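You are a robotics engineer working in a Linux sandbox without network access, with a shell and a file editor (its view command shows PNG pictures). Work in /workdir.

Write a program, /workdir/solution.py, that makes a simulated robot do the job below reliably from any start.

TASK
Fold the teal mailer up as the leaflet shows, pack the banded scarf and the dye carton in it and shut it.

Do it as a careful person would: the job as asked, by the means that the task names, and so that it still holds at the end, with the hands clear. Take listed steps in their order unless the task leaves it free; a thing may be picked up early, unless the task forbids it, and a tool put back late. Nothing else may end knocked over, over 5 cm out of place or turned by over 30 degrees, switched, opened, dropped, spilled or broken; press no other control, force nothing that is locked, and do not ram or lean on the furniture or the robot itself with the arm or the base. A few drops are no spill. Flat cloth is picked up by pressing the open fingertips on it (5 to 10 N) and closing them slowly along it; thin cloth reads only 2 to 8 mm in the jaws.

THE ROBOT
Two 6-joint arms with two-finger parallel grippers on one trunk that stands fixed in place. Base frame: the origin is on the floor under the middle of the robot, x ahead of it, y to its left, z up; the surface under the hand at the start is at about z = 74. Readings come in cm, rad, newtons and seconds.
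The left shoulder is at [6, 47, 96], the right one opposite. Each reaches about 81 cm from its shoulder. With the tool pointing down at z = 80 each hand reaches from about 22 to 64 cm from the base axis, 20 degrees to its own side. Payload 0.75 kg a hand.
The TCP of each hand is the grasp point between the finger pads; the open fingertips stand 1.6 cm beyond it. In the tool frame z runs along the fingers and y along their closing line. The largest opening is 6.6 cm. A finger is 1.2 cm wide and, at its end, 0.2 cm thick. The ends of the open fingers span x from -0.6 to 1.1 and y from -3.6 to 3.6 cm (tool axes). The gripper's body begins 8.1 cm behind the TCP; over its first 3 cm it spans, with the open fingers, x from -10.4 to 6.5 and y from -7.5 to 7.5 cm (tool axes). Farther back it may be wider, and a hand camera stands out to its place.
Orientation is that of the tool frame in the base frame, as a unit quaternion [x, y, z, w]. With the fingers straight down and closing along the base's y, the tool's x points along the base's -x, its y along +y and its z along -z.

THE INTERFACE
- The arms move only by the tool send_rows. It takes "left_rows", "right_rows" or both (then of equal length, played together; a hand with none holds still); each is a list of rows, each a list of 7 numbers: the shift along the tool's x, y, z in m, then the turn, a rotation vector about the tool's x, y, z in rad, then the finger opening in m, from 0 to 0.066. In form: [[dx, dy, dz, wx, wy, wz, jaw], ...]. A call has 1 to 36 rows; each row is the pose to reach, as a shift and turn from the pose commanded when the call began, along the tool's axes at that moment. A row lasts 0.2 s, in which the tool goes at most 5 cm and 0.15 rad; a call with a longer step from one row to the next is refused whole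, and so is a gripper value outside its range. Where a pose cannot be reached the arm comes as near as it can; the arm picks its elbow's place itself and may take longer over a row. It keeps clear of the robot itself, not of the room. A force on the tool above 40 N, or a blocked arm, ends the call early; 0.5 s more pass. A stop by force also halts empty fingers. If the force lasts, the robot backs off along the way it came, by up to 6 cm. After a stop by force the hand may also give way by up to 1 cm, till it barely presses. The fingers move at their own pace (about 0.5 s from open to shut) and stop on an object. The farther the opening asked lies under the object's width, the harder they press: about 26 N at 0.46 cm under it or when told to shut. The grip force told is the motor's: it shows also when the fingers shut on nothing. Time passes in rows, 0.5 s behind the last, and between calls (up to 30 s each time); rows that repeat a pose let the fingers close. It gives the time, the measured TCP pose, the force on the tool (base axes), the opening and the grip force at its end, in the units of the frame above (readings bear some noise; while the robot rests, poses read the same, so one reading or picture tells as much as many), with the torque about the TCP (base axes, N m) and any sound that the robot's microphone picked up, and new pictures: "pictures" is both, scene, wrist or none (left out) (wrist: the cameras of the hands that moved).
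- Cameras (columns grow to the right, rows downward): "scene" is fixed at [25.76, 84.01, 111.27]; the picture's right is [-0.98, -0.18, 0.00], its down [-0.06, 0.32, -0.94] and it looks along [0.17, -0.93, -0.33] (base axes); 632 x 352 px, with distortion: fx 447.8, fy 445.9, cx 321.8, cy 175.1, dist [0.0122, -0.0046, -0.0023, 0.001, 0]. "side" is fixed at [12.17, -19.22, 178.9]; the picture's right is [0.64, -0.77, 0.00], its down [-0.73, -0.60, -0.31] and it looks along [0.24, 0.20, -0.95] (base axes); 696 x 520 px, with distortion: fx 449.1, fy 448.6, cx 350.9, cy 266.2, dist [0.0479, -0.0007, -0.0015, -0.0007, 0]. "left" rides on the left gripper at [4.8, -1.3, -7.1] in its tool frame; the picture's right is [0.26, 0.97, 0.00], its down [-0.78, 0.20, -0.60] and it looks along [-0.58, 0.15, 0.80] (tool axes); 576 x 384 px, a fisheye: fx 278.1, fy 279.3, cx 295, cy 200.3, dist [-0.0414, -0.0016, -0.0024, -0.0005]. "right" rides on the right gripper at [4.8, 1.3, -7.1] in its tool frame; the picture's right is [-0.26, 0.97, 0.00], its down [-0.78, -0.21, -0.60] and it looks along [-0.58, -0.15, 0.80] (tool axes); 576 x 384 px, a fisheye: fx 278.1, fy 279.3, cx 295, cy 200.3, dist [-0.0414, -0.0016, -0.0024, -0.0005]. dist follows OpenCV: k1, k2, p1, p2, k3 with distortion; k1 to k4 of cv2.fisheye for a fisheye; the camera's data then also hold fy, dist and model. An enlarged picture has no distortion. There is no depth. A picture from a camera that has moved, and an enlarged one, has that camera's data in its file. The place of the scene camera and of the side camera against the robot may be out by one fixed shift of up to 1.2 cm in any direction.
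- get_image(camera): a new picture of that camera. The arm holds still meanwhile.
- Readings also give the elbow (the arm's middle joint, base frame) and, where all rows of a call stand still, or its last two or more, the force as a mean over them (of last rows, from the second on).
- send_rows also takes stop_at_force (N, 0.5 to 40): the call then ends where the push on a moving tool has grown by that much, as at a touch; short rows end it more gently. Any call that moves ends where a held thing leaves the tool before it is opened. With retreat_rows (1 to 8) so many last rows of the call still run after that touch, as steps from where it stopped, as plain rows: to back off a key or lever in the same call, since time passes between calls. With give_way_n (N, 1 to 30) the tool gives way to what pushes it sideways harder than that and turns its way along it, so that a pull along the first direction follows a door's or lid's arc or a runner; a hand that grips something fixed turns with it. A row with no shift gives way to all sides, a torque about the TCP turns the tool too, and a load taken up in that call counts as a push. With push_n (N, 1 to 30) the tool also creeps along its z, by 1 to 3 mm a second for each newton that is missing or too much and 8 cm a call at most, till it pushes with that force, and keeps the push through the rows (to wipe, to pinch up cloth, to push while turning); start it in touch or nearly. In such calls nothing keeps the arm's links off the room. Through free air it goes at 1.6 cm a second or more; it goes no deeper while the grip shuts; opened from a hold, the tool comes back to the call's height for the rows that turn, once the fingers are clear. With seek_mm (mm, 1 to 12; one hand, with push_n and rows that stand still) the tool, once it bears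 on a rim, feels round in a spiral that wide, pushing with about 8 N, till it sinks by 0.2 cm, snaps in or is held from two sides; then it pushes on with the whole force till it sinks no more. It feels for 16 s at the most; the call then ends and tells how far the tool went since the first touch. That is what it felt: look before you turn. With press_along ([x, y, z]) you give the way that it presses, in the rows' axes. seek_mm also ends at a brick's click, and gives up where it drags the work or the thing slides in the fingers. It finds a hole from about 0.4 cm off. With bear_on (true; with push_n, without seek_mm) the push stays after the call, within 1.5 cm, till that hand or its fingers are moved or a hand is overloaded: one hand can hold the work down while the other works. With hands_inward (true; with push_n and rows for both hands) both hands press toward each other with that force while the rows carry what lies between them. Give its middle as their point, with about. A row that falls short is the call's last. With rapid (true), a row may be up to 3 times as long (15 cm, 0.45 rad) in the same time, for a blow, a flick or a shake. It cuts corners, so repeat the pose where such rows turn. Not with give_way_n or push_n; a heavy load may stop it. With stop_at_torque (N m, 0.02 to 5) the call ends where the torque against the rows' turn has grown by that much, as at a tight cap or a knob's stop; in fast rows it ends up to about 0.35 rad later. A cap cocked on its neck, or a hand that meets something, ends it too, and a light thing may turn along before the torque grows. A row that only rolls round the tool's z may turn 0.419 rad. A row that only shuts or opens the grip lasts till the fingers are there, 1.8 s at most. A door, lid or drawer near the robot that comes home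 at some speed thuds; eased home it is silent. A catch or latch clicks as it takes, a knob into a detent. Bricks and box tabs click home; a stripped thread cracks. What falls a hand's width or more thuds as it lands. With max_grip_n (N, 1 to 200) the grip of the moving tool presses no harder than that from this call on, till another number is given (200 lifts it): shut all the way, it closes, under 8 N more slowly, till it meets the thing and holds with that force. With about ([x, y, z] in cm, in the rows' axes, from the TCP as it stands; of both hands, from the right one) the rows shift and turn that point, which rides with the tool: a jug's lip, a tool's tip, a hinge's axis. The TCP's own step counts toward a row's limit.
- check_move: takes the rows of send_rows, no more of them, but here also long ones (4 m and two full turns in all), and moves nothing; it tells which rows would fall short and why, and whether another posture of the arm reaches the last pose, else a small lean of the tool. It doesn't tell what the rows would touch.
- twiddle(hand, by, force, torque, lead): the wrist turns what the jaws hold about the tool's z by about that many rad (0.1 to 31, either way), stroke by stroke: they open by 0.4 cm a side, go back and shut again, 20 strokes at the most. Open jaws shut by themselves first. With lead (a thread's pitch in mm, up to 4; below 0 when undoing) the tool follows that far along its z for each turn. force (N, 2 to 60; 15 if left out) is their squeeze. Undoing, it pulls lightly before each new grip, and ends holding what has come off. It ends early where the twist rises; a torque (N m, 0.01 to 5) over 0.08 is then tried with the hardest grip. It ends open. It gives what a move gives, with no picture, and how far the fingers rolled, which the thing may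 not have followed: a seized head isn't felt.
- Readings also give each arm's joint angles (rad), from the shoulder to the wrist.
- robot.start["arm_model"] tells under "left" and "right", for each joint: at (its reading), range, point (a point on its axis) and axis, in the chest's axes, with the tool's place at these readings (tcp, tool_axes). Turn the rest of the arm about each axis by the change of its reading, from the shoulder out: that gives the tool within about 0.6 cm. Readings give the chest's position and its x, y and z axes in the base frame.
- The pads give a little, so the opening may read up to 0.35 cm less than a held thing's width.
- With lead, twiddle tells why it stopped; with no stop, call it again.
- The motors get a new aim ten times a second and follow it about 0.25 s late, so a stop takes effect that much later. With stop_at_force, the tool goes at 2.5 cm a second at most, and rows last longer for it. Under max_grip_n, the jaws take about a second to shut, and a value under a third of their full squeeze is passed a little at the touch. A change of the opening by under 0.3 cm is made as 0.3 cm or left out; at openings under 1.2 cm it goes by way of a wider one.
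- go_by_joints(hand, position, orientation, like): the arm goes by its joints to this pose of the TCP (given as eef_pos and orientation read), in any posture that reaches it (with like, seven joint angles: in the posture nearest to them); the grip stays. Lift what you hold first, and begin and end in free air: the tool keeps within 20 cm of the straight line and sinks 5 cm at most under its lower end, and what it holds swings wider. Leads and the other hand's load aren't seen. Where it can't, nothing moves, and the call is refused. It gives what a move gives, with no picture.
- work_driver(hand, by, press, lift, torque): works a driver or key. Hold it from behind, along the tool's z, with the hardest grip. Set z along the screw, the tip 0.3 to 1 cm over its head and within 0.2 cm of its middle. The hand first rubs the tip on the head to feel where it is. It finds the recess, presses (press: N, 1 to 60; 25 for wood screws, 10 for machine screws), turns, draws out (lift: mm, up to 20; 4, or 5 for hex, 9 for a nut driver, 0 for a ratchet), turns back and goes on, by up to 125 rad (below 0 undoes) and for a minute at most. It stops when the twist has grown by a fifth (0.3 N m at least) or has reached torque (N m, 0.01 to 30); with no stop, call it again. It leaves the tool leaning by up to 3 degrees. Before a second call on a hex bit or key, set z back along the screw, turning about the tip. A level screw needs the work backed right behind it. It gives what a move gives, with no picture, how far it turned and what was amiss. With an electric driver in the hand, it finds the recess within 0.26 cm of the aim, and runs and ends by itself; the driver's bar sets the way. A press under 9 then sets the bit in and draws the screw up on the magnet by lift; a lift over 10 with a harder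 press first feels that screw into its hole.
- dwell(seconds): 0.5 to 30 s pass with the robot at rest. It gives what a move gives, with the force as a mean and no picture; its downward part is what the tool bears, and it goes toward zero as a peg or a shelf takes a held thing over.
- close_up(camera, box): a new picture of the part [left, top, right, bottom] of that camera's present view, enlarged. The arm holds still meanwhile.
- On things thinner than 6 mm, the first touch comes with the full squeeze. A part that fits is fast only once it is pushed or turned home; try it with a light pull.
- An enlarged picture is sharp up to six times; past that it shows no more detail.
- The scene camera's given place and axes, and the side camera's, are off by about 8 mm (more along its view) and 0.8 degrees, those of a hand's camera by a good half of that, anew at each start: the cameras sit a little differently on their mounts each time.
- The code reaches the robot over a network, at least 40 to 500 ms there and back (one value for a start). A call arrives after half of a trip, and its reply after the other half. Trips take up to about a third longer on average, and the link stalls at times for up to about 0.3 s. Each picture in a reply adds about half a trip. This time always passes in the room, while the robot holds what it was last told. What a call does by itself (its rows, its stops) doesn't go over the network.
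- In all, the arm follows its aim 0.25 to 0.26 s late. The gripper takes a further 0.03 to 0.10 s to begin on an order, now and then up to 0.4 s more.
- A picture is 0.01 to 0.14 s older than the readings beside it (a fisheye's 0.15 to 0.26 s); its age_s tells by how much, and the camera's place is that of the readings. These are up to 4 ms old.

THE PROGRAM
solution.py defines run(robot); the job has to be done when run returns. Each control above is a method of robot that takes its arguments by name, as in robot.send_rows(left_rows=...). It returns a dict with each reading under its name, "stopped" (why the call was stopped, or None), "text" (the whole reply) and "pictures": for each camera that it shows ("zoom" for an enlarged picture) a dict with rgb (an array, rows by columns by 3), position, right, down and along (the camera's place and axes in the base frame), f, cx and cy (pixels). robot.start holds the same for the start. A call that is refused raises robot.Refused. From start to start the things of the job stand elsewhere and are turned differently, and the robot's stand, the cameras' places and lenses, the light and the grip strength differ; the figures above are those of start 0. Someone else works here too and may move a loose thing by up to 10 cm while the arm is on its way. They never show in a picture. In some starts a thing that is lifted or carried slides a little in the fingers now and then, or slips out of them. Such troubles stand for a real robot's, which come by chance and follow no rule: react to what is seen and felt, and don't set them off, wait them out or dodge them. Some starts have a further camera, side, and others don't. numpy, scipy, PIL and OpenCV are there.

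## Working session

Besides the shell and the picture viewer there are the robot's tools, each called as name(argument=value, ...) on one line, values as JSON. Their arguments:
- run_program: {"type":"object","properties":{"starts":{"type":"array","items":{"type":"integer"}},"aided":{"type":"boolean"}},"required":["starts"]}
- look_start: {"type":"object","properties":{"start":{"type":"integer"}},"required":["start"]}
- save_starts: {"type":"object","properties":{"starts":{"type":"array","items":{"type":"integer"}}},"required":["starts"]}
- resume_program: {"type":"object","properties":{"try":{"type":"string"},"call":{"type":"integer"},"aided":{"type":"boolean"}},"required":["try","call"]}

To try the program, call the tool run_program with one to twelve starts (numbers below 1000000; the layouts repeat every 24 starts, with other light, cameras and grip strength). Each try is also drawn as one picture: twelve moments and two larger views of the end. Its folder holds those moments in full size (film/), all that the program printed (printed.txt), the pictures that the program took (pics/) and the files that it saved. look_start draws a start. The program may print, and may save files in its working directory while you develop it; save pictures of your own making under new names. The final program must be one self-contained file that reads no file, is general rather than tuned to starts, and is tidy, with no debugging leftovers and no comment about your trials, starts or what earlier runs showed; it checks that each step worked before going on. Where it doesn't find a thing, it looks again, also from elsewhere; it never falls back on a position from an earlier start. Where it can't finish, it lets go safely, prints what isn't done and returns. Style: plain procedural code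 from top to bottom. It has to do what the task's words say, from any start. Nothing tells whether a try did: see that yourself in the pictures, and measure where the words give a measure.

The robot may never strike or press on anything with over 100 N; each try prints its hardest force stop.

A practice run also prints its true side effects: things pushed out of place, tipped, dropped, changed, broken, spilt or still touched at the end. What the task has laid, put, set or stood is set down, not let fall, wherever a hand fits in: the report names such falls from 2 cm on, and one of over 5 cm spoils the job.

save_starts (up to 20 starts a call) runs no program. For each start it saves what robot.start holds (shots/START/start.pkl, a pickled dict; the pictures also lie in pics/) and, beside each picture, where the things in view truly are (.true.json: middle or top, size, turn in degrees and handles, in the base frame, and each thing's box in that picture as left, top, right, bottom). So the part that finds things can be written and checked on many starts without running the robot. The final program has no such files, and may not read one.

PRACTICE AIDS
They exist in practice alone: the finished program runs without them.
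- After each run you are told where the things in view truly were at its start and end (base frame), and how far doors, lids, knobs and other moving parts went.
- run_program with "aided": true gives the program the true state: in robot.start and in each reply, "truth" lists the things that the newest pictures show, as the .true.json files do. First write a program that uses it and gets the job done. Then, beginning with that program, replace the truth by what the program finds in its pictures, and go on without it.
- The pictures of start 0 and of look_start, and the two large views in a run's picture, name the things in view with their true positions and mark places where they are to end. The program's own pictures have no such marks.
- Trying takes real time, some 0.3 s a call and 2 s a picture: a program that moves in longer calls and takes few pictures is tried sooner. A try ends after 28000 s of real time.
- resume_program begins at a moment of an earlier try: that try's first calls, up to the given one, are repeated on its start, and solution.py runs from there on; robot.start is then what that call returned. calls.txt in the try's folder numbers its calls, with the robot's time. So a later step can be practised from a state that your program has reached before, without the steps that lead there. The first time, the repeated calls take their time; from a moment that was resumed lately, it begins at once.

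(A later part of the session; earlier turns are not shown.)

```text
truly, parts that move: teal mailer left outer wall turns from 90 (shut) to 0 (open) degrees: -0 at the start, -0 to 90.6 on the way, 89.6 at the end; teal mailer back wall turns from 90 (shut) to 0 (open) degrees: -0 at the start, -0 to 100.3 on the way, 91 at the end; teal mailer left back ear turns from 90 (shut) to 0 (open) degrees: 0 at the start, -34.2 to 169 on the way, 90 at the end; teal mailer left wall top turns from 90 (shut) to 0 (open) degrees: -0 at the start, -0.6 to 98.9 on the way, 93.6 at the end; teal mailer front wall turns from 90 (shut) to 0 (open) degrees: 0 at the start, -0.1 to 145.2 on the way, 89.3 at the end; teal mailer left front ear turns from 90 (shut) to 0 (open) degrees: -0 at the start, -20.1 to 165.7 on the way, 89.9 at the end; teal mailer left inner wall turns from 90 (shut) to 0 (open) degrees: -0 at the start, -0.1 to 109.4 on the way, 85.8 at the end; teal mailer lid turns from 90 (shut) to 0 (open) degrees: -0 at the start, -8.6 to 91.4 on the way, 91.3 at the end
The mailer is folded, packed and shut.

start 96: the program ran to its end; ended at 1459 s after 483 calls; force stops 0; side effects: none; picture: runs/087_start96/film.png
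truly, at the start (base frame, cm): teal mailer middle [26.8, 10.2, 74.1], turned -98.0 degrees; banded scarf middle [43.2, -38.2, 75.8], turned 147.0 degrees; teal mailer inside top [27.2, 10.2, 74.3], turned -98.0 degrees; dye carton middle [49.1, -30.1, 75.8], turned 138.0 degrees; teal mailer back wall middle [35.5, 9.0, 74.1], turned to -0.0 degrees (shut 90.0, open 0.0); teal mailer lid middle [44.0, 7.7, 74.1], turned to -0.0 degrees (shut 90.0, open 0.0); teal mailer right back ear middle [33.7, -2.4, 74.1], turned to 0.0 degrees (shut 90.0, open 0.0); teal mailer left back ear middle [37.0, 20.3, 74.1], turned to 0.0 degrees (shut 90.0, open 0.0); teal mailer right lid wing middle [42.5, -2.7, 74.1], turned to 0.0 degrees (shut 90.0, open 0.0); teal mailer left lid wing middle [45.6, 18.1, 74.1], turned to 0.0 degrees (shut 90.0, open 0.0); teal mailer right outer wall middle [24.9, -2.1, 74.1], turned to -0.0 degrees (shut 90.0, open 0.0); teal mailer left outer wall middle [28.6, 22.6, 74.1], turned to -0.0 degrees (shut 90.0, open 0.0); teal mailer front wall middle [18.1, 11.5, 74.1], turned to 0.0 degrees (shut 90.0, open 0.0); teal mailer tuck flap middle [52.2, 6.5, 74.1], turned to -0.0 degrees (shut 90.0, open 0.0); teal mailer right wall top middle [24.4, -5.6, 74.1], turned to 0.0 degrees (shut 90.0, open 0.0); teal mailer left wall top middle [29.1, 26.1, 74.1], turned to 0.0 degrees (shut 90.0, open 0.0)
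truly, at the end (base frame, cm): teal mailer middle [36.5, 5.5, 74.1], turned -88.0 degrees; banded scarf middle [36.1, 5.5, 75.2], turned 91.0 degrees; teal mailer inside top [36.9, 5.5, 74.3], turned -88.0 degrees; teal mailer left wall top middle [36.2, 14.5, 80.4], turned to 93.9 degrees (shut 90.0, open 0.0); teal mailer right wall top middle [36.8, -3.5, 80.4], turned to 93.9 degrees (shut 90.0, open 0.0); teal mailer left outer wall middle [36.2, 14.9, 77.3], turned to 89.6 degrees (shut 90.0, open 0.0); teal mailer left lid wing middle [36.4, 13.8, 77.9], turned to 89.0 degrees (shut 90.0, open 0.0); teal mailer right outer wall middle [36.8, -3.8, 77.3], turned to 89.6 degrees (shut 90.0, open 0.0); teal mailer right lid wing middle [36.9, -2.7, 77.9], turned to 90.3 degrees (shut 90.0, open 0.0); teal mailer left inner wall middle [36.2, 14.2, 77.3], turned to 85.4 degrees (shut 90.0, open 0.0); teal mailer left front ear middle [33.0, 14.4, 77.2], turned to 89.9 degrees (shut 90.0, open 0.0); teal mailer right inner wall middle [36.8, -3.1, 77.3], turned to 85.4 degrees (shut 90.0, open 0.0); teal mailer right front ear middle [33.6, -3.6, 77.2], turned to 90.0 degrees (shut 90.0, open 0.0); teal mailer left back ear middle [39.3, 14.6, 77.1], turned to 89.8 degrees (shut 90.0, open 0.0); teal mailer right back ear middle [39.9, -3.4, 77.1], turned to 90.1 degrees (shut 90.0, open 0.0); teal mailer lid middle [36.6, 5.5, 80.2], turned to 91.5 degrees (shut 90.0, open 0.0)
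truly, parts that move: teal mailer back wall turns from 90 (shut) to 0 (open) degrees: -0 at the start, -0 to 99.2 on the way, 90.9 at the end; teal mailer lid turns from 90 (shut) to 0 (open) degrees: -0 at the start, -10 to 91.5 on the way, 91.5 at the end; teal mailer right back ear turns from 90 (shut) to 0 (open) degrees: 0 at the start, -27.8 to 169 on the way, 90.1 at the end; teal mailer left back ear turns from 90 (shut) to 0 (open) degrees: 0 at the start, -27.8 to 164.5 on the way, 89.8 at the end; teal mailer right lid wing turns from 90 (shut) to 0 (open) degrees: 0 at the start, 0 to 151.1 on the way, 90.3 at the end; teal mailer left lid wing turns from 90 (shut) to 0 (open) degrees: 0 at the start, -2.8 to 148.6 on the way, 89 at the end; teal mailer right outer wall turns from 90 (shut) to 0 (open) degrees: -0 at the start, -0.1 to 90.6 on the way, 89.6 at the end; teal mailer left outer wall turns from 90 (shut) to 0 (open) degrees: -0 at the start, -0.1 to 90.5 on the way, 89.6 at the end
The mailer is folded, packed and shut.

start 97: the program ran to its end; ended at 1412 s after 486 calls; force stops 0; side effects: none; picture: runs/087_start97/film.png
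truly, at the start (base frame, cm): teal mailer middle [31.9, 18.0, 74.1], turned -95.0 degrees; banded scarf middle [44.2, -24.2, 75.8], turned 74.0 degrees; teal mailer inside top [32.3, 18.0, 74.3], turned -95.0 degrees; dye carton middle [53.6, -27.6, 75.8], turned 65.0 degrees; teal mailer right outer wall middle [30.9, 5.6, 74.1], turned to -0.0 degrees (shut 90.0, open 0.0); teal mailer right back ear middle [39.6, 5.9, 74.1], turned to 0.0 degrees (shut 90.0, open 0.0); teal mailer back wall middle [40.7, 17.3, 74.1], turned to -0.0 degrees (shut 90.0, open 0.0); teal mailer right wall top middle [30.6, 2.1, 74.1], turned to 0.0 degrees (shut 90.0, open 0.0); teal mailer right front ear middle [22.3, 7.3, 74.1], turned to -0.0 degrees (shut 90.0, open 0.0); teal mailer front wall middle [23.2, 18.7, 74.1], turned to 0.0 degrees (shut 90.0, open 0.0); teal mailer right inner wall middle [30.3, -1.3, 74.1], turned to 0.0 degrees (shut 90.0, open 0.0); teal mailer right lid wing middle [48.5, 6.1, 74.1], turned to 0.0 degrees (shut 90.0, open 0.0); teal mailer lid middle [49.3, 16.6, 74.1], turned to -0.0 degrees (shut 90.0, open 0.0); teal mailer left back ear middle [41.5, 28.8, 74.1], turned to 0.0 degrees (shut 90.0, open 0.0); teal mailer left outer wall middle [32.9, 30.5, 74.1], turned to -0.0 degrees (shut 90.0, open 0.0); teal mailer left front ear middle [24.2, 30.2, 74.1], turned to -0.0 degrees (shut 90.0, open 0.0)
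truly, at the end (base frame, cm): teal mailer middle [36.6, 5.6, 74.1], turned -86.0 degrees; banded scarf middle [36.3, 5.3, 75.2], turned 95.0 degrees; dye carton middle [36.1, 4.8, 77.1], turned 93.0 degrees; teal mailer right wall top middle [37.1, -3.4, 80.4], turned to 94.1 degrees (shut 90.0, open 0.0); teal mailer left wall top middle [36.0, 14.6, 80.4], turned to 93.2 degrees (shut 90.0, open 0.0); teal mailer right outer wall middle [37.1, -3.8, 77.3], turned to 89.6 degrees (shut 90.0, open 0.0); teal mailer right lid wing middle [37.2, -2.6, 77.9], turned to 90.9 degrees (shut 90.0, open 0.0); teal mailer left outer wall middle [36.0, 14.9, 77.3], turned to 89.6 degrees (shut 90.0, open 0.0); teal mailer left lid wing middle [36.1, 13.8, 77.9], turned to 89.0 degrees (shut 90.0, open 0.0); teal mailer right inner wall middle [37.1, -3.1, 77.3], turned to 85.3 degrees (shut 90.0, open 0.0); teal mailer left inner wall middle [36.0, 14.2, 77.3], turned to 86.1 degrees (shut 90.0, open 0.0); teal mailer left front ear middle [32.8, 14.4, 77.2], turned to 89.6 degrees (shut 90.0, open 0.0); teal mailer right back ear middle [40.2, -3.2, 77.1], turned to 89.8 degrees (shut 90.0, open 0.0); teal mailer left back ear middle [39.1, 14.8, 77.1], turned to 89.5 degrees (shut 90.0, open 0.0); teal mailer lid middle [36.6, 5.6, 80.2], turned to 91.3 degrees (shut 90.0, open 0.0); teal mailer tuck flap middle [31.2, 5.2, 77.2], turned to 88.3 degrees (shut 90.0, open 0.0)
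truly, parts that move: teal mailer right outer wall turns from 90 (shut) to 0 (open) degrees: -0 at the start, -0 to 90.6 on the way, 89.6 at the end; teal mailer right back ear turns from 90 (shut) to 0 (open) degrees: 0 at the start, -36.5 to 168.5 on the way, 89.8 at the end; teal mailer back wall turns from 90 (shut) to 0 (open) degrees: -0 at the start, -0 to 94.5 on the way, 91.1 at the end; teal mailer right wall top turns from 90 (shut) to 0 (open) degrees: 0 at the start, -0.5 to 99 on the way, 94.1 at the end; teal mailer right front ear turns from 90 (shut) to 0 (open) degrees: -0 at the start, -18.4 to 164.4 on the way, 89.7 at the end; teal mailer front wall turns from 90 (shut) to 0 (open) degrees: 0 at the start, 0 to 144.7 on the way, 89.3 at the end; teal mailer right inner wall turns from 90 (shut) to 0 (open) degrees: 0 at the start, 0 to 107.3 on the way, 85.3 at the end; teal mailer right lid wing turns from 90 (shut) to 0 (open) degrees: 0 at the start, 0 to 152 on the way, 90.9 at the end
The mailer is folded, packed and shut.

start 98: the program ran to its end; ended at 1516 s after 492 calls; force stops 0; side effects: none; picture: runs/087_start98/film.png
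truly, at the start (base frame, cm): teal mailer middle [32.7, 5.8, 74.1], turned -85.0 degrees; banded scarf middle [54.0, -32.6, 75.8], turned -104.0 degrees; teal mailer inside top [33.1, 5.9, 74.3], turned -85.0 degrees; dye carton middle [44.6, -29.4, 75.8], turned -113.0 degrees; teal mailer back wall middle [41.5, 6.6, 74.1], turned to -0.0 degrees (shut 90.0, open 0.0); teal mailer right outer wall middle [33.8, -6.6, 74.1], turned to -0.0 degrees (shut 90.0, open 0.0); teal mailer right back ear middle [42.4, -4.8, 74.1], turned to 0.0 degrees (shut 90.0, open 0.0); teal mailer front wall middle [24.0, 5.1, 74.1], turned to 0.0 degrees (shut 90.0, open 0.0); teal mailer right wall top middle [34.1, -10.1, 74.1], turned to 0.0 degrees (shut 90.0, open 0.0); teal mailer right front ear middle [25.1, -6.4, 74.1], turned to -0.0 degrees (shut 90.0, open 0.0); teal mailer lid middle [50.1, 7.4, 74.1], turned to -0.0 degrees (shut 90.0, open 0.0); teal mailer right inner wall middle [34.4, -13.5, 74.1], turned to 0.0 degrees (shut 90.0, open 0.0); teal mailer left outer wall middle [31.6, 18.3, 74.1], turned to -0.0 degrees (shut 90.0, open 0.0); teal mailer left back ear middle [40.3, 18.1, 74.1], turned to 0.0 degrees (shut 90.0, open 0.0); teal mailer right lid wing middle [51.0, -3.1, 74.1], turned to 0.0 degrees (shut 90.0, open 0.0); teal mailer left front ear middle [23.0, 16.5, 74.1], turned to -0.0 degrees (shut 90.0, open 0.0)
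truly, at the end (base frame, cm): teal mailer middle [36.4, 6.5, 74.1], turned -86.0 degrees; banded scarf middle [36.2, 6.5, 75.2], turned 93.0 degrees; teal mailer inside top [36.8, 6.6, 74.3], turned -86.0 degrees; dye carton middle [35.9, 6.1, 77.1], turned 92.0 degrees; teal mailer left wall top middle [35.8, 15.5, 80.4], turned to 93.4 degrees (shut 90.0, open 0.0); teal mailer right wall top middle [37.0, -2.5, 80.4], turned to 93.4 degrees (shut 90.0, open 0.0); teal mailer left outer wall middle [35.8, 15.9, 77.3], turned to 89.6 degrees (shut 90.0, open 0.0); teal mailer left lid wing middle [36.0, 14.8, 77.9], turned to 89.0 degrees (shut 90.0, open 0.0); teal mailer right outer wall middle [37.0, -2.8, 77.3], turned to 89.6 degrees (shut 90.0, open 0.0); teal mailer left front ear middle [32.7, 15.3, 77.2], turned to 89.8 degrees (shut 90.0, open 0.0); teal mailer left inner wall middle [35.9, 15.1, 77.3], turned to 85.9 degrees (shut 90.0, open 0.0); teal mailer right lid wing middle [37.0, -1.6, 77.9], turned to 91.2 degrees (shut 90.0, open 0.0); teal mailer right inner wall middle [37.0, -2.1, 77.3], turned to 86.0 degrees (shut 90.0, open 0.0); teal mailer right front ear middle [33.8, -2.6, 77.2], turned to 90.0 degrees (shut 90.0, open 0.0); teal mailer left back ear middle [38.9, 15.7, 77.1], turned to 89.7 degrees (shut 90.0, open 0.0); teal mailer right back ear middle [40.1, -2.2, 77.1], turned to 90.1 degrees (shut 90.0, open 0.0)
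truly, parts that move: teal mailer back wall turns from 90 (shut) to 0 (open) degrees: -0 at the start, -0 to 100.1 on the way, 91.2 at the end; teal mailer right outer wall turns from 90 (shut) to 0 (open) degrees: -0 at the start, -0.1 to 90.9 on the way, 89.6 at the end; teal mailer right back ear turns from 90 (shut) to 0 (open) degrees: 0 at the start, -34.8 to 169.2 on the way, 90.1 at the end; teal mailer front wall turns from 90 (shut) to 0 (open) degrees: 0 at the start, 0 to 145.7 on the way, 89.2 at the end; teal mailer right wall top turns from 90 (shut) to 0 (open) degrees: 0 at the start, -0.7 to 98 on the way, 93.4 at the end; teal mailer right front ear turns from 90 (shut) to 0 (open) degrees: -0 at the start, -21 to 166.8 on the way, 90 at the end; teal mailer lid turns from 90 (shut) to 0 (open) degrees: -0 at the start, -9.2 to 91.3 on the way, 91.2 at the end; teal mailer right inner wall turns from 90 (shut) to 0 (open) degrees: 0 at the start, 0 to 108.9 on the way, 86 at the end
The mailer is folded, packed and shut.

start 101: the program ran to its end; ended at 1320 s after 475 calls; force stops 0; side effects: none; picture: runs/087_start101/film.png
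truly, at the start (base frame, cm): teal mailer middle [32.6, 16.4, 74.1], turned -97.0 degrees; banded scarf middle [33.3, -20.6, 75.8], turned 21.0 degrees; teal mailer inside top [33.0, 16.4, 74.3], turned -97.0 degrees; dye carton middle [36.3, -30.1, 75.8], turned 12.0 degrees; goods board middle [34.8, -25.4, 74.4], turned 17.0 degrees; teal mailer right inner wall middle [30.2, -2.8, 74.1], turned to 0.0 degrees (shut 90.0, open 0.0); teal mailer right wall top middle [30.6, 0.6, 74.1], turned to 0.0 degrees (shut 90.0, open 0.0); teal mailer right back ear middle [39.8, 3.9, 74.1], turned to 0.0 degrees (shut 90.0, open 0.0); teal mailer right outer wall middle [31.0, 4.0, 74.1], turned to -0.0 degrees (shut 90.0, open 0.0); teal mailer right lid wing middle [48.6, 3.8, 74.1], turned to 0.0 degrees (shut 90.0, open 0.0); teal mailer front wall middle [23.9, 17.5, 74.1], turned to 0.0 degrees (shut 90.0, open 0.0); teal mailer back wall middle [41.4, 15.3, 74.1], turned to -0.0 degrees (shut 90.0, open 0.0); teal mailer right front ear middle [22.6, 6.1, 74.1], turned to -0.0 degrees (shut 90.0, open 0.0); teal mailer left outer wall middle [34.2, 28.8, 74.1], turned to -0.0 degrees (shut 90.0, open 0.0); teal mailer left front ear middle [25.4, 28.9, 74.1], turned to -0.0 degrees (shut 90.0, open 0.0); teal mailer left back ear middle [42.6, 26.8, 74.1], turned to 0.0 degrees (shut 90.0, open 0.0)
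truly, at the end (base frame, cm): teal mailer middle [36.1, 5.8, 74.1], turned -87.0 degrees; banded scarf middle [35.6, 5.7, 75.2], turned -88.0 degrees; teal mailer inside top [36.5, 5.8, 74.3], turned -87.0 degrees; dye carton middle [35.4, 5.1, 77.1], turned -88.0 degrees; teal mailer left wall top middle [35.7, 14.8, 80.4], turned to 93.9 degrees (shut 90.0, open 0.0); teal mailer right wall top middle [36.4, -3.2, 80.4], turned to 93.1 degrees (shut 90.0, open 0.0); teal mailer left outer wall middle [35.6, 15.1, 77.3], turned to 89.6 degrees (shut 90.0, open 0.0); teal mailer left lid wing middle [35.8, 14.0, 77.9], turned to 89.0 degrees (shut 90.0, open 0.0); teal mailer right outer wall middle [36.5, -3.6, 77.3], turned to 89.6 degrees (shut 90.0, open 0.0); teal mailer right lid wing middle [36.5, -2.4, 77.9], turned to 89.8 degrees (shut 90.0, open 0.0); teal mailer left inner wall middle [35.7, 14.4, 77.3], turned to 85.4 degrees (shut 90.0, open 0.0); teal mailer left front ear middle [32.5, 14.6, 77.2], turned to 89.6 degrees (shut 90.0, open 0.0); teal mailer right inner wall middle [36.4, -2.8, 77.3], turned to 86.3 degrees (shut 90.0, open 0.0); teal mailer right front ear middle [33.3, -3.3, 77.2], turned to 90.0 degrees (shut 90.0, open 0.0); teal mailer left back ear middle [38.7, 14.9, 77.1], turned to 89.9 degrees (shut 90.0, open 0.0); teal mailer right back ear middle [39.5, -3.1, 77.1], turned to 90.0 degrees (shut 90.0, open 0.0)
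truly, parts that move: teal mailer right inner wall turns from 90 (shut) to 0 (open) degrees: 0 at the start, 0 to 109.2 on the way, 86.3 at the end; teal mailer right wall top turns from 90 (shut) to 0 (open) degrees: 0 at the start, -1.2 to 98.7 on the way, 93.1 at the end; teal mailer right back ear turns from 90 (shut) to 0 (open) degrees: 0 at the start, -44.9 to 170.3 on the way, 90 at the end; teal mailer right outer wall turns from 90 (shut) to 0 (open) degrees: -0 at the start, -0.1 to 90.8 on the way, 89.6 at the end; teal mailer right lid wing turns from 90 (shut) to 0 (open) degrees: 0 at the start, 0 to 150.3 on the way, 89.8 at the end; teal mailer front wall turns from 90 (shut) to 0 (open) degrees: 0 at the start, 0 to 143.3 on the way, 89.3 at the end; teal mailer back wall turns from 90 (shut) to 0 (open) degrees: -0 at the start, -0 to 91.2 on the way, 91.1 at the end; teal mailer right front ear turns from 90 (shut) to 0 (open) degrees: -0 at the start, -14.3 to 161.8 on the way, 90 at the end
The mailer is folded, packed and shut.

start 102: the program ran to its end; ended at 1588 s after 537 calls; force stops 0; side effects: none; picture: runs/087_start102/film.png
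truly, at the start (base frame, cm): teal mailer middle [36.1, 17.7, 74.1], turned -104.0 degrees; banded scarf middle [35.8, -23.3, 75.8], turned 53.0 degrees; teal mailer inside top [36.5, 17.6, 74.3], turned -104.0 degrees; dye carton middle [43.4, -29.8, 75.8], turned 44.0 degrees; teal mailer back wall middle [44.7, 15.6, 74.1], turned to -0.0 degrees (shut 90.0, open 0.0); teal mailer right back ear middle [41.8, 4.5, 74.1], turned to 0.0 degrees (shut 90.0, open 0.0); teal mailer right outer wall middle [33.2, 5.5, 74.1], turned to -0.0 degrees (shut 90.0, open 0.0); teal mailer front wall middle [27.6, 19.7, 74.1], turned to 0.0 degrees (shut 90.0, open 0.0); teal mailer lid middle [53.1, 13.6, 74.1], turned to -0.0 degrees (shut 90.0, open 0.0); teal mailer left back ear middle [47.2, 26.8, 74.1], turned to 0.0 degrees (shut 90.0, open 0.0); teal mailer right wall top middle [32.4, 2.2, 74.1], turned to 0.0 degrees (shut 90.0, open 0.0); teal mailer left outer wall middle [39.0, 29.8, 74.1], turned to -0.0 degrees (shut 90.0, open 0.0); teal mailer right front ear middle [25.0, 8.5, 74.1], turned to -0.0 degrees (shut 90.0, open 0.0); teal mailer right lid wing middle [50.6, 3.4, 74.1], turned to 0.0 degrees (shut 90.0, open 0.0); teal mailer right inner wall middle [31.6, -1.2, 74.1], turned to 0.0 degrees (shut 90.0, open 0.0); teal mailer left front ear middle [30.4, 30.9, 74.1], turned to -0.0 degrees (shut 90.0, open 0.0)
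truly, at the end (base frame, cm): teal mailer middle [36.3, 5.7, 74.1], turned -87.0 degrees; banded scarf middle [35.9, 5.9, 75.2], turned -87.0 degrees; teal mailer inside top [36.7, 5.7, 74.3], turned -87.0 degrees; dye carton middle [35.6, 5.3, 77.1], turned -86.0 degrees; teal mailer left wall top middle [35.8, 14.7, 80.4], turned to 93.7 degrees (shut 90.0, open 0.0); teal mailer right wall top middle [36.7, -3.3, 80.4], turned to 93.4 degrees (shut 90.0, open 0.0); teal mailer left outer wall middle [35.8, 15.1, 77.3], turned to 89.6 degrees (shut 90.0, open 0.0); teal mailer left lid wing middle [36.0, 14.0, 77.9], turned to 89.0 degrees (shut 90.0, open 0.0); teal mailer right outer wall middle [36.8, -3.6, 77.3], turned to 89.6 degrees (shut 90.0, open 0.0); teal mailer right lid wing middle [36.8, -2.5, 77.9], turned to 89.8 degrees (shut 90.0, open 0.0); teal mailer left inner wall middle [35.9, 14.4, 77.3], turned to 85.6 degrees (shut 90.0, open 0.0); teal mailer left front ear middle [32.7, 14.6, 77.2], turned to 89.7 degrees (shut 90.0, open 0.0); teal mailer right inner wall middle [36.7, -2.9, 77.3], turned to 85.9 degrees (shut 90.0, open 0.0); teal mailer right front ear middle [33.6, -3.4, 77.2], turned to 89.5 degrees (shut 90.0, open 0.0); teal mailer left back ear middle [38.9, 14.9, 77.1], turned to 89.9 degrees (shut 90.0, open 0.0); teal mailer right back ear middle [39.8, -3.1, 77.1], turned to 89.5 degrees (shut 90.0, open 0.0)
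truly, parts that move: teal mailer back wall turns from 90 (shut) to 0 (open) degrees: -0 at the start, -0 to 100 on the way, 90.9 at the end; teal mailer right back ear turns from 90 (shut) to 0 (open) degrees: 0 at the start, -29.3 to 168.6 on the way, 89.5 at the end; teal mailer right outer wall turns from 90 (shut) to 0 (open) degrees: -0 at the start, -0.1 to 91.1 on the way, 89.6 at the end; teal mailer front wall turns from 90 (shut) to 0 (open) degrees: 0 at the start, 0 to 146.1 on the way, 89.4 at the end; teal mailer lid turns from 90 (shut) to 0 (open) degrees: -0 at the start, -8.6 to 91.5 on the way, 91.5 at the end; teal mailer left back ear turns from 90 (shut) to 0 (open) degrees: 0 at the start, -29.2 to 165.4 on the way, 89.9 at the end; teal mailer right wall top turns from 90 (shut) to 0 (open) degrees: 0 at the start, -0.7 to 96.3 on the way, 93.4 at the end; teal mailer left outer wall turns from 90 (shut) to 0 (open) degrees: -0 at the start, -0.1 to 90.5 on the way, 89.6 at the end
The mailer is folded, packed and shut.

start 103: the program ran to its end; ended at 1453 s after 467 calls; force stops 0; side effects: none; picture: runs/087_start103/film.png
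truly, at the start (base frame, cm): teal mailer middle [35.8, 9.8, 74.1], turned -86.0 degrees; banded scarf middle [40.0, -25.9, 75.8], turned 88.0 degrees; teal mailer inside top [36.2, 9.9, 74.3], turned -86.0 degrees; dye carton middle [49.9, -26.9, 75.8], turned 79.0 degrees; teal mailer front wall middle [27.1, 9.2, 74.1], turned to 0.0 degrees (shut 90.0, open 0.0); teal mailer left outer wall middle [34.9, 22.3, 74.1], turned to -0.0 degrees (shut 90.0, open 0.0); teal mailer left front ear middle [26.3, 20.6, 74.1], turned to -0.0 degrees (shut 90.0, open 0.0); teal mailer back wall middle [44.6, 10.5, 74.1], turned to -0.0 degrees (shut 90.0, open 0.0); teal mailer left wall top middle [34.6, 25.8, 74.1], turned to 0.0 degrees (shut 90.0, open 0.0); teal mailer left back ear middle [43.6, 21.9, 74.1], turned to 0.0 degrees (shut 90.0, open 0.0); goods board middle [45.0, -26.4, 74.4], turned 84.0 degrees; teal mailer right outer wall middle [36.7, -2.6, 74.1], turned to -0.0 degrees (shut 90.0, open 0.0); teal mailer right front ear middle [28.0, -2.3, 74.1], turned to -0.0 degrees (shut 90.0, open 0.0); teal mailer left inner wall middle [34.4, 29.2, 74.1], turned to 0.0 degrees (shut 90.0, open 0.0); teal mailer right back ear middle [45.3, -1.0, 74.1], turned to 0.0 degrees (shut 90.0, open 0.0); teal mailer right wall top middle [37.0, -6.1, 74.1], turned to 0.0 degrees (shut 90.0, open 0.0)
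truly, at the end (base frame, cm): teal mailer middle [36.3, 6.0, 74.1], turned -88.0 degrees; banded scarf middle [35.7, 6.1, 75.2], turned -89.0 degrees; teal mailer inside top [36.7, 6.0, 74.3], turned -88.0 degrees; dye carton middle [35.6, 5.7, 77.1], turned -87.0 degrees; teal mailer left wall top middle [36.0, 15.1, 80.4], turned to 94.0 degrees (shut 90.0, open 0.0); teal mailer right wall top middle [36.5, -3.0, 80.4], turned to 93.6 degrees (shut 90.0, open 0.0); teal mailer left outer wall middle [36.0, 15.4, 77.3], turned to 89.6 degrees (shut 90.0, open 0.0); teal mailer left lid wing middle [36.2, 14.3, 77.9], turned to 89.0 degrees (shut 90.0, open 0.0); teal mailer right outer wall middle [36.5, -3.3, 77.3], turned to 89.6 degrees (shut 90.0, open 0.0); teal mailer right lid wing middle [36.6, -2.1, 77.9], turned to 90.4 degrees (shut 90.0, open 0.0); teal mailer left inner wall middle [36.0, 14.7, 77.3], turned to 85.3 degrees (shut 90.0, open 0.0); teal mailer left front ear middle [32.9, 14.9, 77.2], turned to 89.7 degrees (shut 90.0, open 0.0); teal mailer right inner wall middle [36.5, -2.6, 77.3], turned to 85.8 degrees (shut 90.0, open 0.0); teal mailer right front ear middle [33.4, -3.0, 77.2], turned to 90.0 degrees (shut 90.0, open 0.0); teal mailer left back ear middle [39.1, 15.1, 77.1], turned to 89.7 degrees (shut 90.0, open 0.0); teal mailer right back ear middle [39.6, -2.9, 77.1], turned to 90.0 degrees (shut 90.0, open 0.0)
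truly, parts that move: teal mailer front wall turns from 90 (shut) to 0 (open) degrees: 0 at the start, 0 to 142.1 on the way, 89.4 at the end; teal mailer left outer wall turns from 90 (shut) to 0 (open) degrees: -0 at the start, -0.1 to 90.6 on the way, 89.6 at the end; teal mailer left front ear turns from 90 (shut) to 0 (open) degrees: -0 at the start, -13.1 to 165.5 on the way, 89.7 at the end; teal mailer back wall turns from 90 (shut) to 0 (open) degrees: -0 at the start, -0 to 94.5 on the way, 90.9 at the end; teal mailer left wall top turns from 90 (shut) to 0 (open) degrees: 0 at the start, -0.6 to 99.1 on the way, 94 at the end; teal mailer left back ear turns from 90 (shut) to 0 (open) degrees: 0 at the start, -45.3 to 166.4 on the way, 89.7 at the end; teal mailer right outer wall turns from 90 (shut) to 0 (open) degrees: -0 at the start, -0 to 90.7 on the way, 89.6 at the end; teal mailer right front ear turns from 90 (shut) to 0 (open) degrees: -0 at the start, -11.9 to 164.7 on the way, 90 at the end
The mailer is folded, packed and shut.

start 104: the program ran to its end; ended at 1723 s after 590 calls; force stops 4, the hardest at 40 N; side effects: none; picture: runs/087_start104/film.png
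truly, at the start (base frame, cm): teal mailer middle [34.2, 2.3, 74.1], turned -36.0 degrees; banded scarf middle [52.0, -34.2, 75.8], turned -87.0 degrees; teal mailer inside top [34.4, 2.6, 74.3], turned -36.0 degrees; dye carton middle [42.0, -34.0, 75.8], turned -96.0 degrees; goods board middle [47.0, -34.1, 74.4], turned -91.0 degrees; teal mailer front wall middle [29.1, -4.8, 74.1], turned to 0.0 degrees (shut 90.0, open 0.0); teal mailer left front ear middle [19.8, 2.0, 74.1], turned to -0.0 degrees (shut 90.0, open 0.0); teal mailer left outer wall middle [24.0, 9.6, 74.1], turned to -0.0 degrees (shut 90.0, open 0.0); teal mailer back wall middle [39.3, 9.4, 74.1], turned to -0.0 degrees (shut 90.0, open 0.0); teal mailer left wall top middle [21.2, 11.6, 74.1], turned to 0.0 degrees (shut 90.0, open 0.0); teal mailer left back ear middle [29.9, 16.0, 74.1], turned to 0.0 degrees (shut 90.0, open 0.0); teal mailer right front ear middle [38.4, -11.5, 74.1], turned to -0.0 degrees (shut 90.0, open 0.0); teal mailer left inner wall middle [18.4, 13.6, 74.1], turned to 0.0 degrees (shut 90.0, open 0.0); teal mailer right outer wall middle [44.3, -5.0, 74.1], turned to -0.0 degrees (shut 90.0, open 0.0); teal mailer right inner wall middle [49.9, -9.1, 74.1], turned to 0.0 degrees (shut 90.0, open 0.0); teal mailer right back ear middle [48.6, 2.6, 74.1], turned to 0.0 degrees (shut 90.0, open 0.0)
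truly, at the end (base frame, cm): teal mailer middle [36.6, 6.1, 74.1], turned -88.0 degrees; banded scarf middle [36.0, 6.1, 75.2], turned 92.0 degrees; teal mailer inside top [37.0, 6.1, 74.3], turned -88.0 degrees; dye carton middle [35.8, 5.8, 77.1], turned 93.0 degrees; teal mailer right wall top middle [37.0, -2.9, 80.4], turned to 94.0 degrees (shut 90.0, open 0.0); teal mailer left wall top middle [36.3, 15.1, 80.4], turned to 93.4 degrees (shut 90.0, open 0.0); teal mailer right outer wall middle [37.0, -3.3, 77.3], turned to 89.6 degrees (shut 90.0, open 0.0); teal mailer right lid wing middle [37.1, -2.2, 77.9], turned to 89.2 degrees (shut 90.0, open 0.0); teal mailer left outer wall middle [36.3, 15.4, 77.3], turned to 89.6 degrees (shut 90.0, open 0.0); teal mailer left lid wing middle [36.4, 14.3, 77.9], turned to 89.1 degrees (shut 90.0, open 0.0); teal mailer right inner wall middle [37.0, -2.6, 77.3], turned to 85.4 degrees (shut 90.0, open 0.0); teal mailer right front ear middle [33.8, -3.0, 77.2], turned to 90.0 degrees (shut 90.0, open 0.0); teal mailer left inner wall middle [36.3, 14.7, 77.3], turned to 85.9 degrees (shut 90.0, open 0.0); teal mailer left front ear middle [33.1, 14.9, 77.2], turned to 89.5 degrees (shut 90.0, open 0.0); teal mailer right back ear middle [40.1, -2.8, 77.1], turned to 90.0 degrees (shut 90.0, open 0.0); teal mailer left back ear middle [39.4, 15.2, 77.1], turned to 89.5 degrees (shut 90.0, open 0.0)
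truly, parts that move: teal mailer front wall turns from 90 (shut) to 0 (open) degrees: 0 at the start, 0 to 145.4 on the way, 89.3 at the end; teal mailer left front ear turns from 90 (shut) to 0 (open) degrees: -0 at the start, -20.6 to 166.7 on the way, 89.5 at the end; teal mailer left outer wall turns from 90 (shut) to 0 (open) degrees: -0 at the start, -0.1 to 90.6 on the way, 89.6 at the end; teal mailer back wall turns from 90 (shut) to 0 (open) degrees: -0 at the start, -0.1 to 100.8 on the way, 91 at the end; teal mailer left wall top turns from 90 (shut) to 0 (open) degrees: 0 at the start, -0.7 to 99.2 on the way, 93.4 at the end; teal mailer left back ear turns from 90 (shut) to 0 (open) degrees: 0 at the start, -25.8 to 165.2 on the way, 89.5 at the end; teal mailer right front ear turns from 90 (shut) to 0 (open) degrees: -0 at the start, -20.3 to 166.1 on the way, 90 at the end; teal mailer left inner wall turns from 90 (shut) to 0 (open) degrees: 0 at the start, 0 to 109.4 on the way, 85.9 at the end
The mailer is folded, packed and shut.

start 105: the program ran to its end; ended at 1540 s after 550 calls; force stops 1, the hardest at 40 N; side effects: none; picture: runs/087_start105/film.png
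truly, at the start (base frame, cm): teal mailer middle [28.9, 26.4, 74.1], turned -90.0 degrees; banded scarf middle [42.2, -25.4, 75.8], turned -152.0 degrees; teal mailer inside top [29.3, 26.4, 74.3], turned -90.0 degrees; dye carton middle [38.1, -16.2, 75.8], turned -161.0 degrees; teal mailer back wall middle [37.7, 26.3, 74.1], turned to -0.0 degrees (shut 90.0, open 0.0); teal mailer lid middle [46.4, 26.2, 74.1], turned to -0.0 degrees (shut 90.0, open 0.0); teal mailer left back ear middle [37.7, 37.8, 74.1], turned to 0.0 degrees (shut 90.0, open 0.0); teal mailer left lid wing middle [46.5, 36.7, 74.1], turned to 0.0 degrees (shut 90.0, open 0.0); teal mailer tuck flap middle [54.6, 26.1, 74.1], turned to -0.0 degrees (shut 90.0, open 0.0); teal mailer left outer wall middle [29.0, 38.9, 74.1], turned to -0.0 degrees (shut 90.0, open 0.0); teal mailer right lid wing middle [46.3, 15.7, 74.1], turned to 0.0 degrees (shut 90.0, open 0.0); teal mailer right back ear middle [37.5, 14.8, 74.1], turned to 0.0 degrees (shut 90.0, open 0.0); teal mailer left wall top middle [29.1, 42.4, 74.1], turned to 0.0 degrees (shut 90.0, open 0.0); goods board middle [40.1, -20.8, 74.4], turned -156.0 degrees; teal mailer right inner wall middle [28.8, 7.0, 74.1], turned to 0.0 degrees (shut 90.0, open 0.0); teal mailer left inner wall middle [29.1, 45.8, 74.1], turned to 0.0 degrees (shut 90.0, open 0.0)
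truly, at the end (base frame, cm): teal mailer middle [35.9, 7.9, 74.1], turned -86.0 degrees; banded scarf middle [35.4, 8.2, 75.2], turned 94.0 degrees; teal mailer inside top [36.3, 8.0, 74.3], turned -86.0 degrees; dye carton middle [35.0, 7.9, 77.1], turned 94.0 degrees; teal mailer right wall top middle [36.6, -1.1, 80.4], turned to 94.3 degrees (shut 90.0, open 0.0); teal mailer left wall top middle [35.2, 16.9, 80.4], turned to 93.6 degrees (shut 90.0, open 0.0); teal mailer right outer wall middle [36.6, -1.4, 77.3], turned to 89.6 degrees (shut 90.0, open 0.0); teal mailer right lid wing middle [36.6, -0.2, 77.9], turned to 90.5 degrees (shut 90.0, open 0.0); teal mailer left outer wall middle [35.2, 17.3, 77.3], turned to 89.6 degrees (shut 90.0, open 0.0); teal mailer left lid wing middle [35.4, 16.2, 77.9], turned to 89.0 degrees (shut 90.0, open 0.0); teal mailer right front ear middle [33.4, -1.3, 77.2], turned to 89.7 degrees (shut 90.0, open 0.0); teal mailer right inner wall middle [36.5, -0.7, 77.3], turned to 85.1 degrees (shut 90.0, open 0.0); teal mailer left inner wall middle [35.3, 16.5, 77.3], turned to 85.8 degrees (shut 90.0, open 0.0); teal mailer left front ear middle [32.1, 16.7, 77.2], turned to 89.5 degrees (shut 90.0, open 0.0); teal mailer right back ear middle [39.6, -0.8, 77.1], turned to 89.6 degrees (shut 90.0, open 0.0); teal mailer left back ear middle [38.3, 17.1, 77.1], turned to 89.5 degrees (shut 90.0, open 0.0)
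truly, parts that move: teal mailer back wall turns from 90 (shut) to 0 (open) degrees: -0 at the start, -0 to 138.4 on the way, 91.1 at the end; teal mailer lid turns from 90 (shut) to 0 (open) degrees: -0 at the start, -7.4 to 91.3 on the way, 91.3 at the end; teal mailer left back ear turns from 90 (shut) to 0 (open) degrees: 0 at the start, -61.4 to 169 on the way, 89.5 at the end; teal mailer left lid wing turns from 90 (shut) to 0 (open) degrees: 0 at the start, -3.2 to 147.8 on the way, 89 at the end; teal mailer tuck flap turns from 90 (shut) to 0 (open) degrees: -0 at the start, -23.1 to 116.2 on the way, 88.3 at the end; teal mailer left outer wall turns from 90 (shut) to 0 (open) degrees: -0 at the start, -0.2 to 90.4 on the way, 89.6 at the end; teal mailer right lid wing turns from 90 (shut) to 0 (open) degrees: 0 at the start, 0 to 151.1 on the way, 90.5 at the end; teal mailer right back ear turns from 90 (shut) to 0 (open) degrees: 0 at the start, -61.4 to 165.8 on the way, 89.6 at the end
The mailer is folded, packed and shut.

start 106: the program ran to its end; ended at 1439 s after 487 calls; force stops 0; side effects: none; picture: runs/087_start106/film.png
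truly, at the start (base frame, cm): teal mailer middle [35.9, 11.1, 74.1], turned -84.0 degrees; banded scarf middle [57.0, -16.1, 75.8], turned -71.0 degrees; teal mailer inside top [36.3, 11.2, 74.3], turned -84.0 degrees; dye carton middle [47.4, -18.8, 75.8], turned -80.0 degrees; teal mailer front wall middle [27.1, 10.2, 74.1], turned to 0.0 degrees (shut 90.0, open 0.0); teal mailer left outer wall middle [34.5, 23.6, 74.1], turned to -0.0 degrees (shut 90.0, open 0.0); teal mailer left front ear middle [26.0, 21.6, 74.1], turned to -0.0 degrees (shut 90.0, open 0.0); teal mailer back wall middle [44.6, 12.1, 74.1], turned to -0.0 degrees (shut 90.0, open 0.0); teal mailer right inner wall middle [38.0, -8.2, 74.1], turned to 0.0 degrees (shut 90.0, open 0.0); teal mailer right wall top middle [37.6, -4.8, 74.1], turned to 0.0 degrees (shut 90.0, open 0.0); teal mailer left wall top middle [34.1, 27.0, 74.1], turned to 0.0 degrees (shut 90.0, open 0.0); teal mailer right front ear middle [28.5, -1.2, 74.1], turned to -0.0 degrees (shut 90.0, open 0.0); teal mailer right outer wall middle [37.2, -1.3, 74.1], turned to -0.0 degrees (shut 90.0, open 0.0); teal mailer left back ear middle [43.2, 23.5, 74.1], turned to 0.0 degrees (shut 90.0, open 0.0); teal mailer right back ear middle [45.7, 0.7, 74.1], turned to 0.0 degrees (shut 90.0, open 0.0); teal mailer left inner wall middle [33.7, 30.4, 74.1], turned to 0.0 degrees (shut 90.0, open 0.0)
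truly, at the end (base frame, cm): teal mailer middle [35.9, 5.9, 74.1], turned -87.0 degrees; banded scarf middle [35.4, 5.8, 75.2], turned -87.0 degrees; teal mailer inside top [36.3, 5.9, 74.3], turned -87.0 degrees; dye carton middle [35.2, 5.4, 77.1], turned -87.0 degrees; teal mailer left wall top middle [35.4, 14.9, 80.4], turned to 94.0 degrees (shut 90.0, open 0.0); teal mailer right wall top middle [36.3, -3.2, 80.4], turned to 94.0 degrees (shut 90.0, open 0.0); teal mailer left outer wall middle [35.4, 15.2, 77.3], turned to 89.6 degrees (shut 90.0, open 0.0); teal mailer left lid wing middle [35.6, 14.1, 77.9], turned to 89.0 degrees (shut 90.0, open 0.0); teal mailer right outer wall middle [36.3, -3.5, 77.3], turned to 89.6 degrees (shut 90.0, open 0.0); teal mailer right lid wing middle [36.4, -2.3, 77.9], turned to 90.5 degrees (shut 90.0, open 0.0); teal mailer left front ear middle [32.3, 14.7, 77.2], turned to 89.5 degrees (shut 90.0, open 0.0); teal mailer left inner wall middle [35.5, 14.5, 77.3], turned to 85.4 degrees (shut 90.0, open 0.0); teal mailer right inner wall middle [36.3, -2.8, 77.3], turned to 85.3 degrees (shut 90.0, open 0.0); teal mailer left back ear middle [38.5, 15.0, 77.1], turned to 89.5 degrees (shut 90.0, open 0.0); teal mailer right back ear middle [39.4, -3.0, 77.1], turned to 90.1 degrees (shut 90.0, open 0.0); teal mailer lid middle [35.9, 5.9, 80.2], turned to 91.2 degrees (shut 90.0, open 0.0)
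truly, parts that move: teal mailer front wall turns from 90 (shut) to 0 (open) degrees: 0 at the start, 0 to 145.8 on the way, 89.2 at the end; teal mailer left outer wall turns from 90 (shut) to 0 (open) degrees: -0 at the start, -0 to 90.4 on the way, 89.6 at the end; teal mailer left front ear turns from 90 (shut) to 0 (open) degrees: -0 at the start, -21.6 to 165.2 on the way, 89.5 at the end; teal mailer back wall turns from 90 (shut) to 0 (open) degrees: -0 at the start, -0 to 95.3 on the way, 91.1 at the end; teal mailer right inner wall turns from 90 (shut) to 0 (open) degrees: 0 at the start, 0 to 109.7 on the way, 85.3 at the end; teal mailer right wall top turns from 90 (shut) to 0 (open) degrees: 0 at the start, -0.9 to 98.8 on the way, 94 at the end; teal mailer left wall top turns from 90 (shut) to 0 (open) degrees: 0 at the start, -0.6 to 98.8 on the way, 94 at the end; teal mailer right front ear turns from 90 (shut) to 0 (open) degrees: -0 at the start, -21.3 to 167.1 on the way, 90 at the end
The mailer is folded, packed and shut.
```

```bash
cd /workdir; cat ends.py; ls runs/087_start104; head -5 runs/087_start104/calls.txt | cut -c1-300; for s in 93 95 104 105; do echo == $s; grep -n -i -E "stop|force" runs/087_start$s/calls.txt | cut -c1-260 | head -12; done; python3 ends.py 087
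```

```text
"""python3 ends.py PREFIX : the last left and right hand pictures of each try, cropped round the teal"""
import sys,glob,cv2,numpy as np
tiles=[]
for d in sorted(glob.glob(f'runs/{sys.argv[1]}_*'),key=lambda d:int(d.split('start')[1])):
    row=[]
    for cam in ('left','right'):
        f=sorted(glob.glob(f'{d}/pics/*_{cam}.png'),key=lambda f:int(f.split('/')[-1].split('_')[0]))[-1]; im=cv2.imread(f); b,g,r=cv2.split(im.astype(float))
        m=np.uint8((g-r>0.17*(g+r+10))&(b<1.25*g)); n,l,s,c=cv2.connectedComponentsWithStats(cv2.morphologyEx(m,cv2.MORPH_CLOSE,np.ones((7,7)))); x,y=c[1+s[1:,4].argmax()].astype(int)
        t=np.pad(im,((100,100),(100,100),(0,0)))[y+5:y+195,x+5:x+195]; t=cv2.resize(np.uint8(255*(t/255.)**0.7),(260,260),interpolation=cv2.INTER_CUBIC)
        cv2.putText(t,d.split('start')[1],(4,20),0,0.7,(0,0,255),2); row.append(t)
    tiles.append(np.hstack(row))
while len(tiles)%3: tiles.append(0*tiles[0])
cv2.imwrite('pics/ends.png',np.vstack([np.hstack(tiles[i:i+3]) for i in range(0,len(tiles),3)]))
calls.txt
film
film.png
pics
printed.txt
solution.py
1 1.2 s go_by_joints
2 2.2 s go_by_joints
3 5.1 s send_rows
4 6.1 s send_rows
5 9.7 s send_rows
== 93
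== 95
== 104
== 105
```

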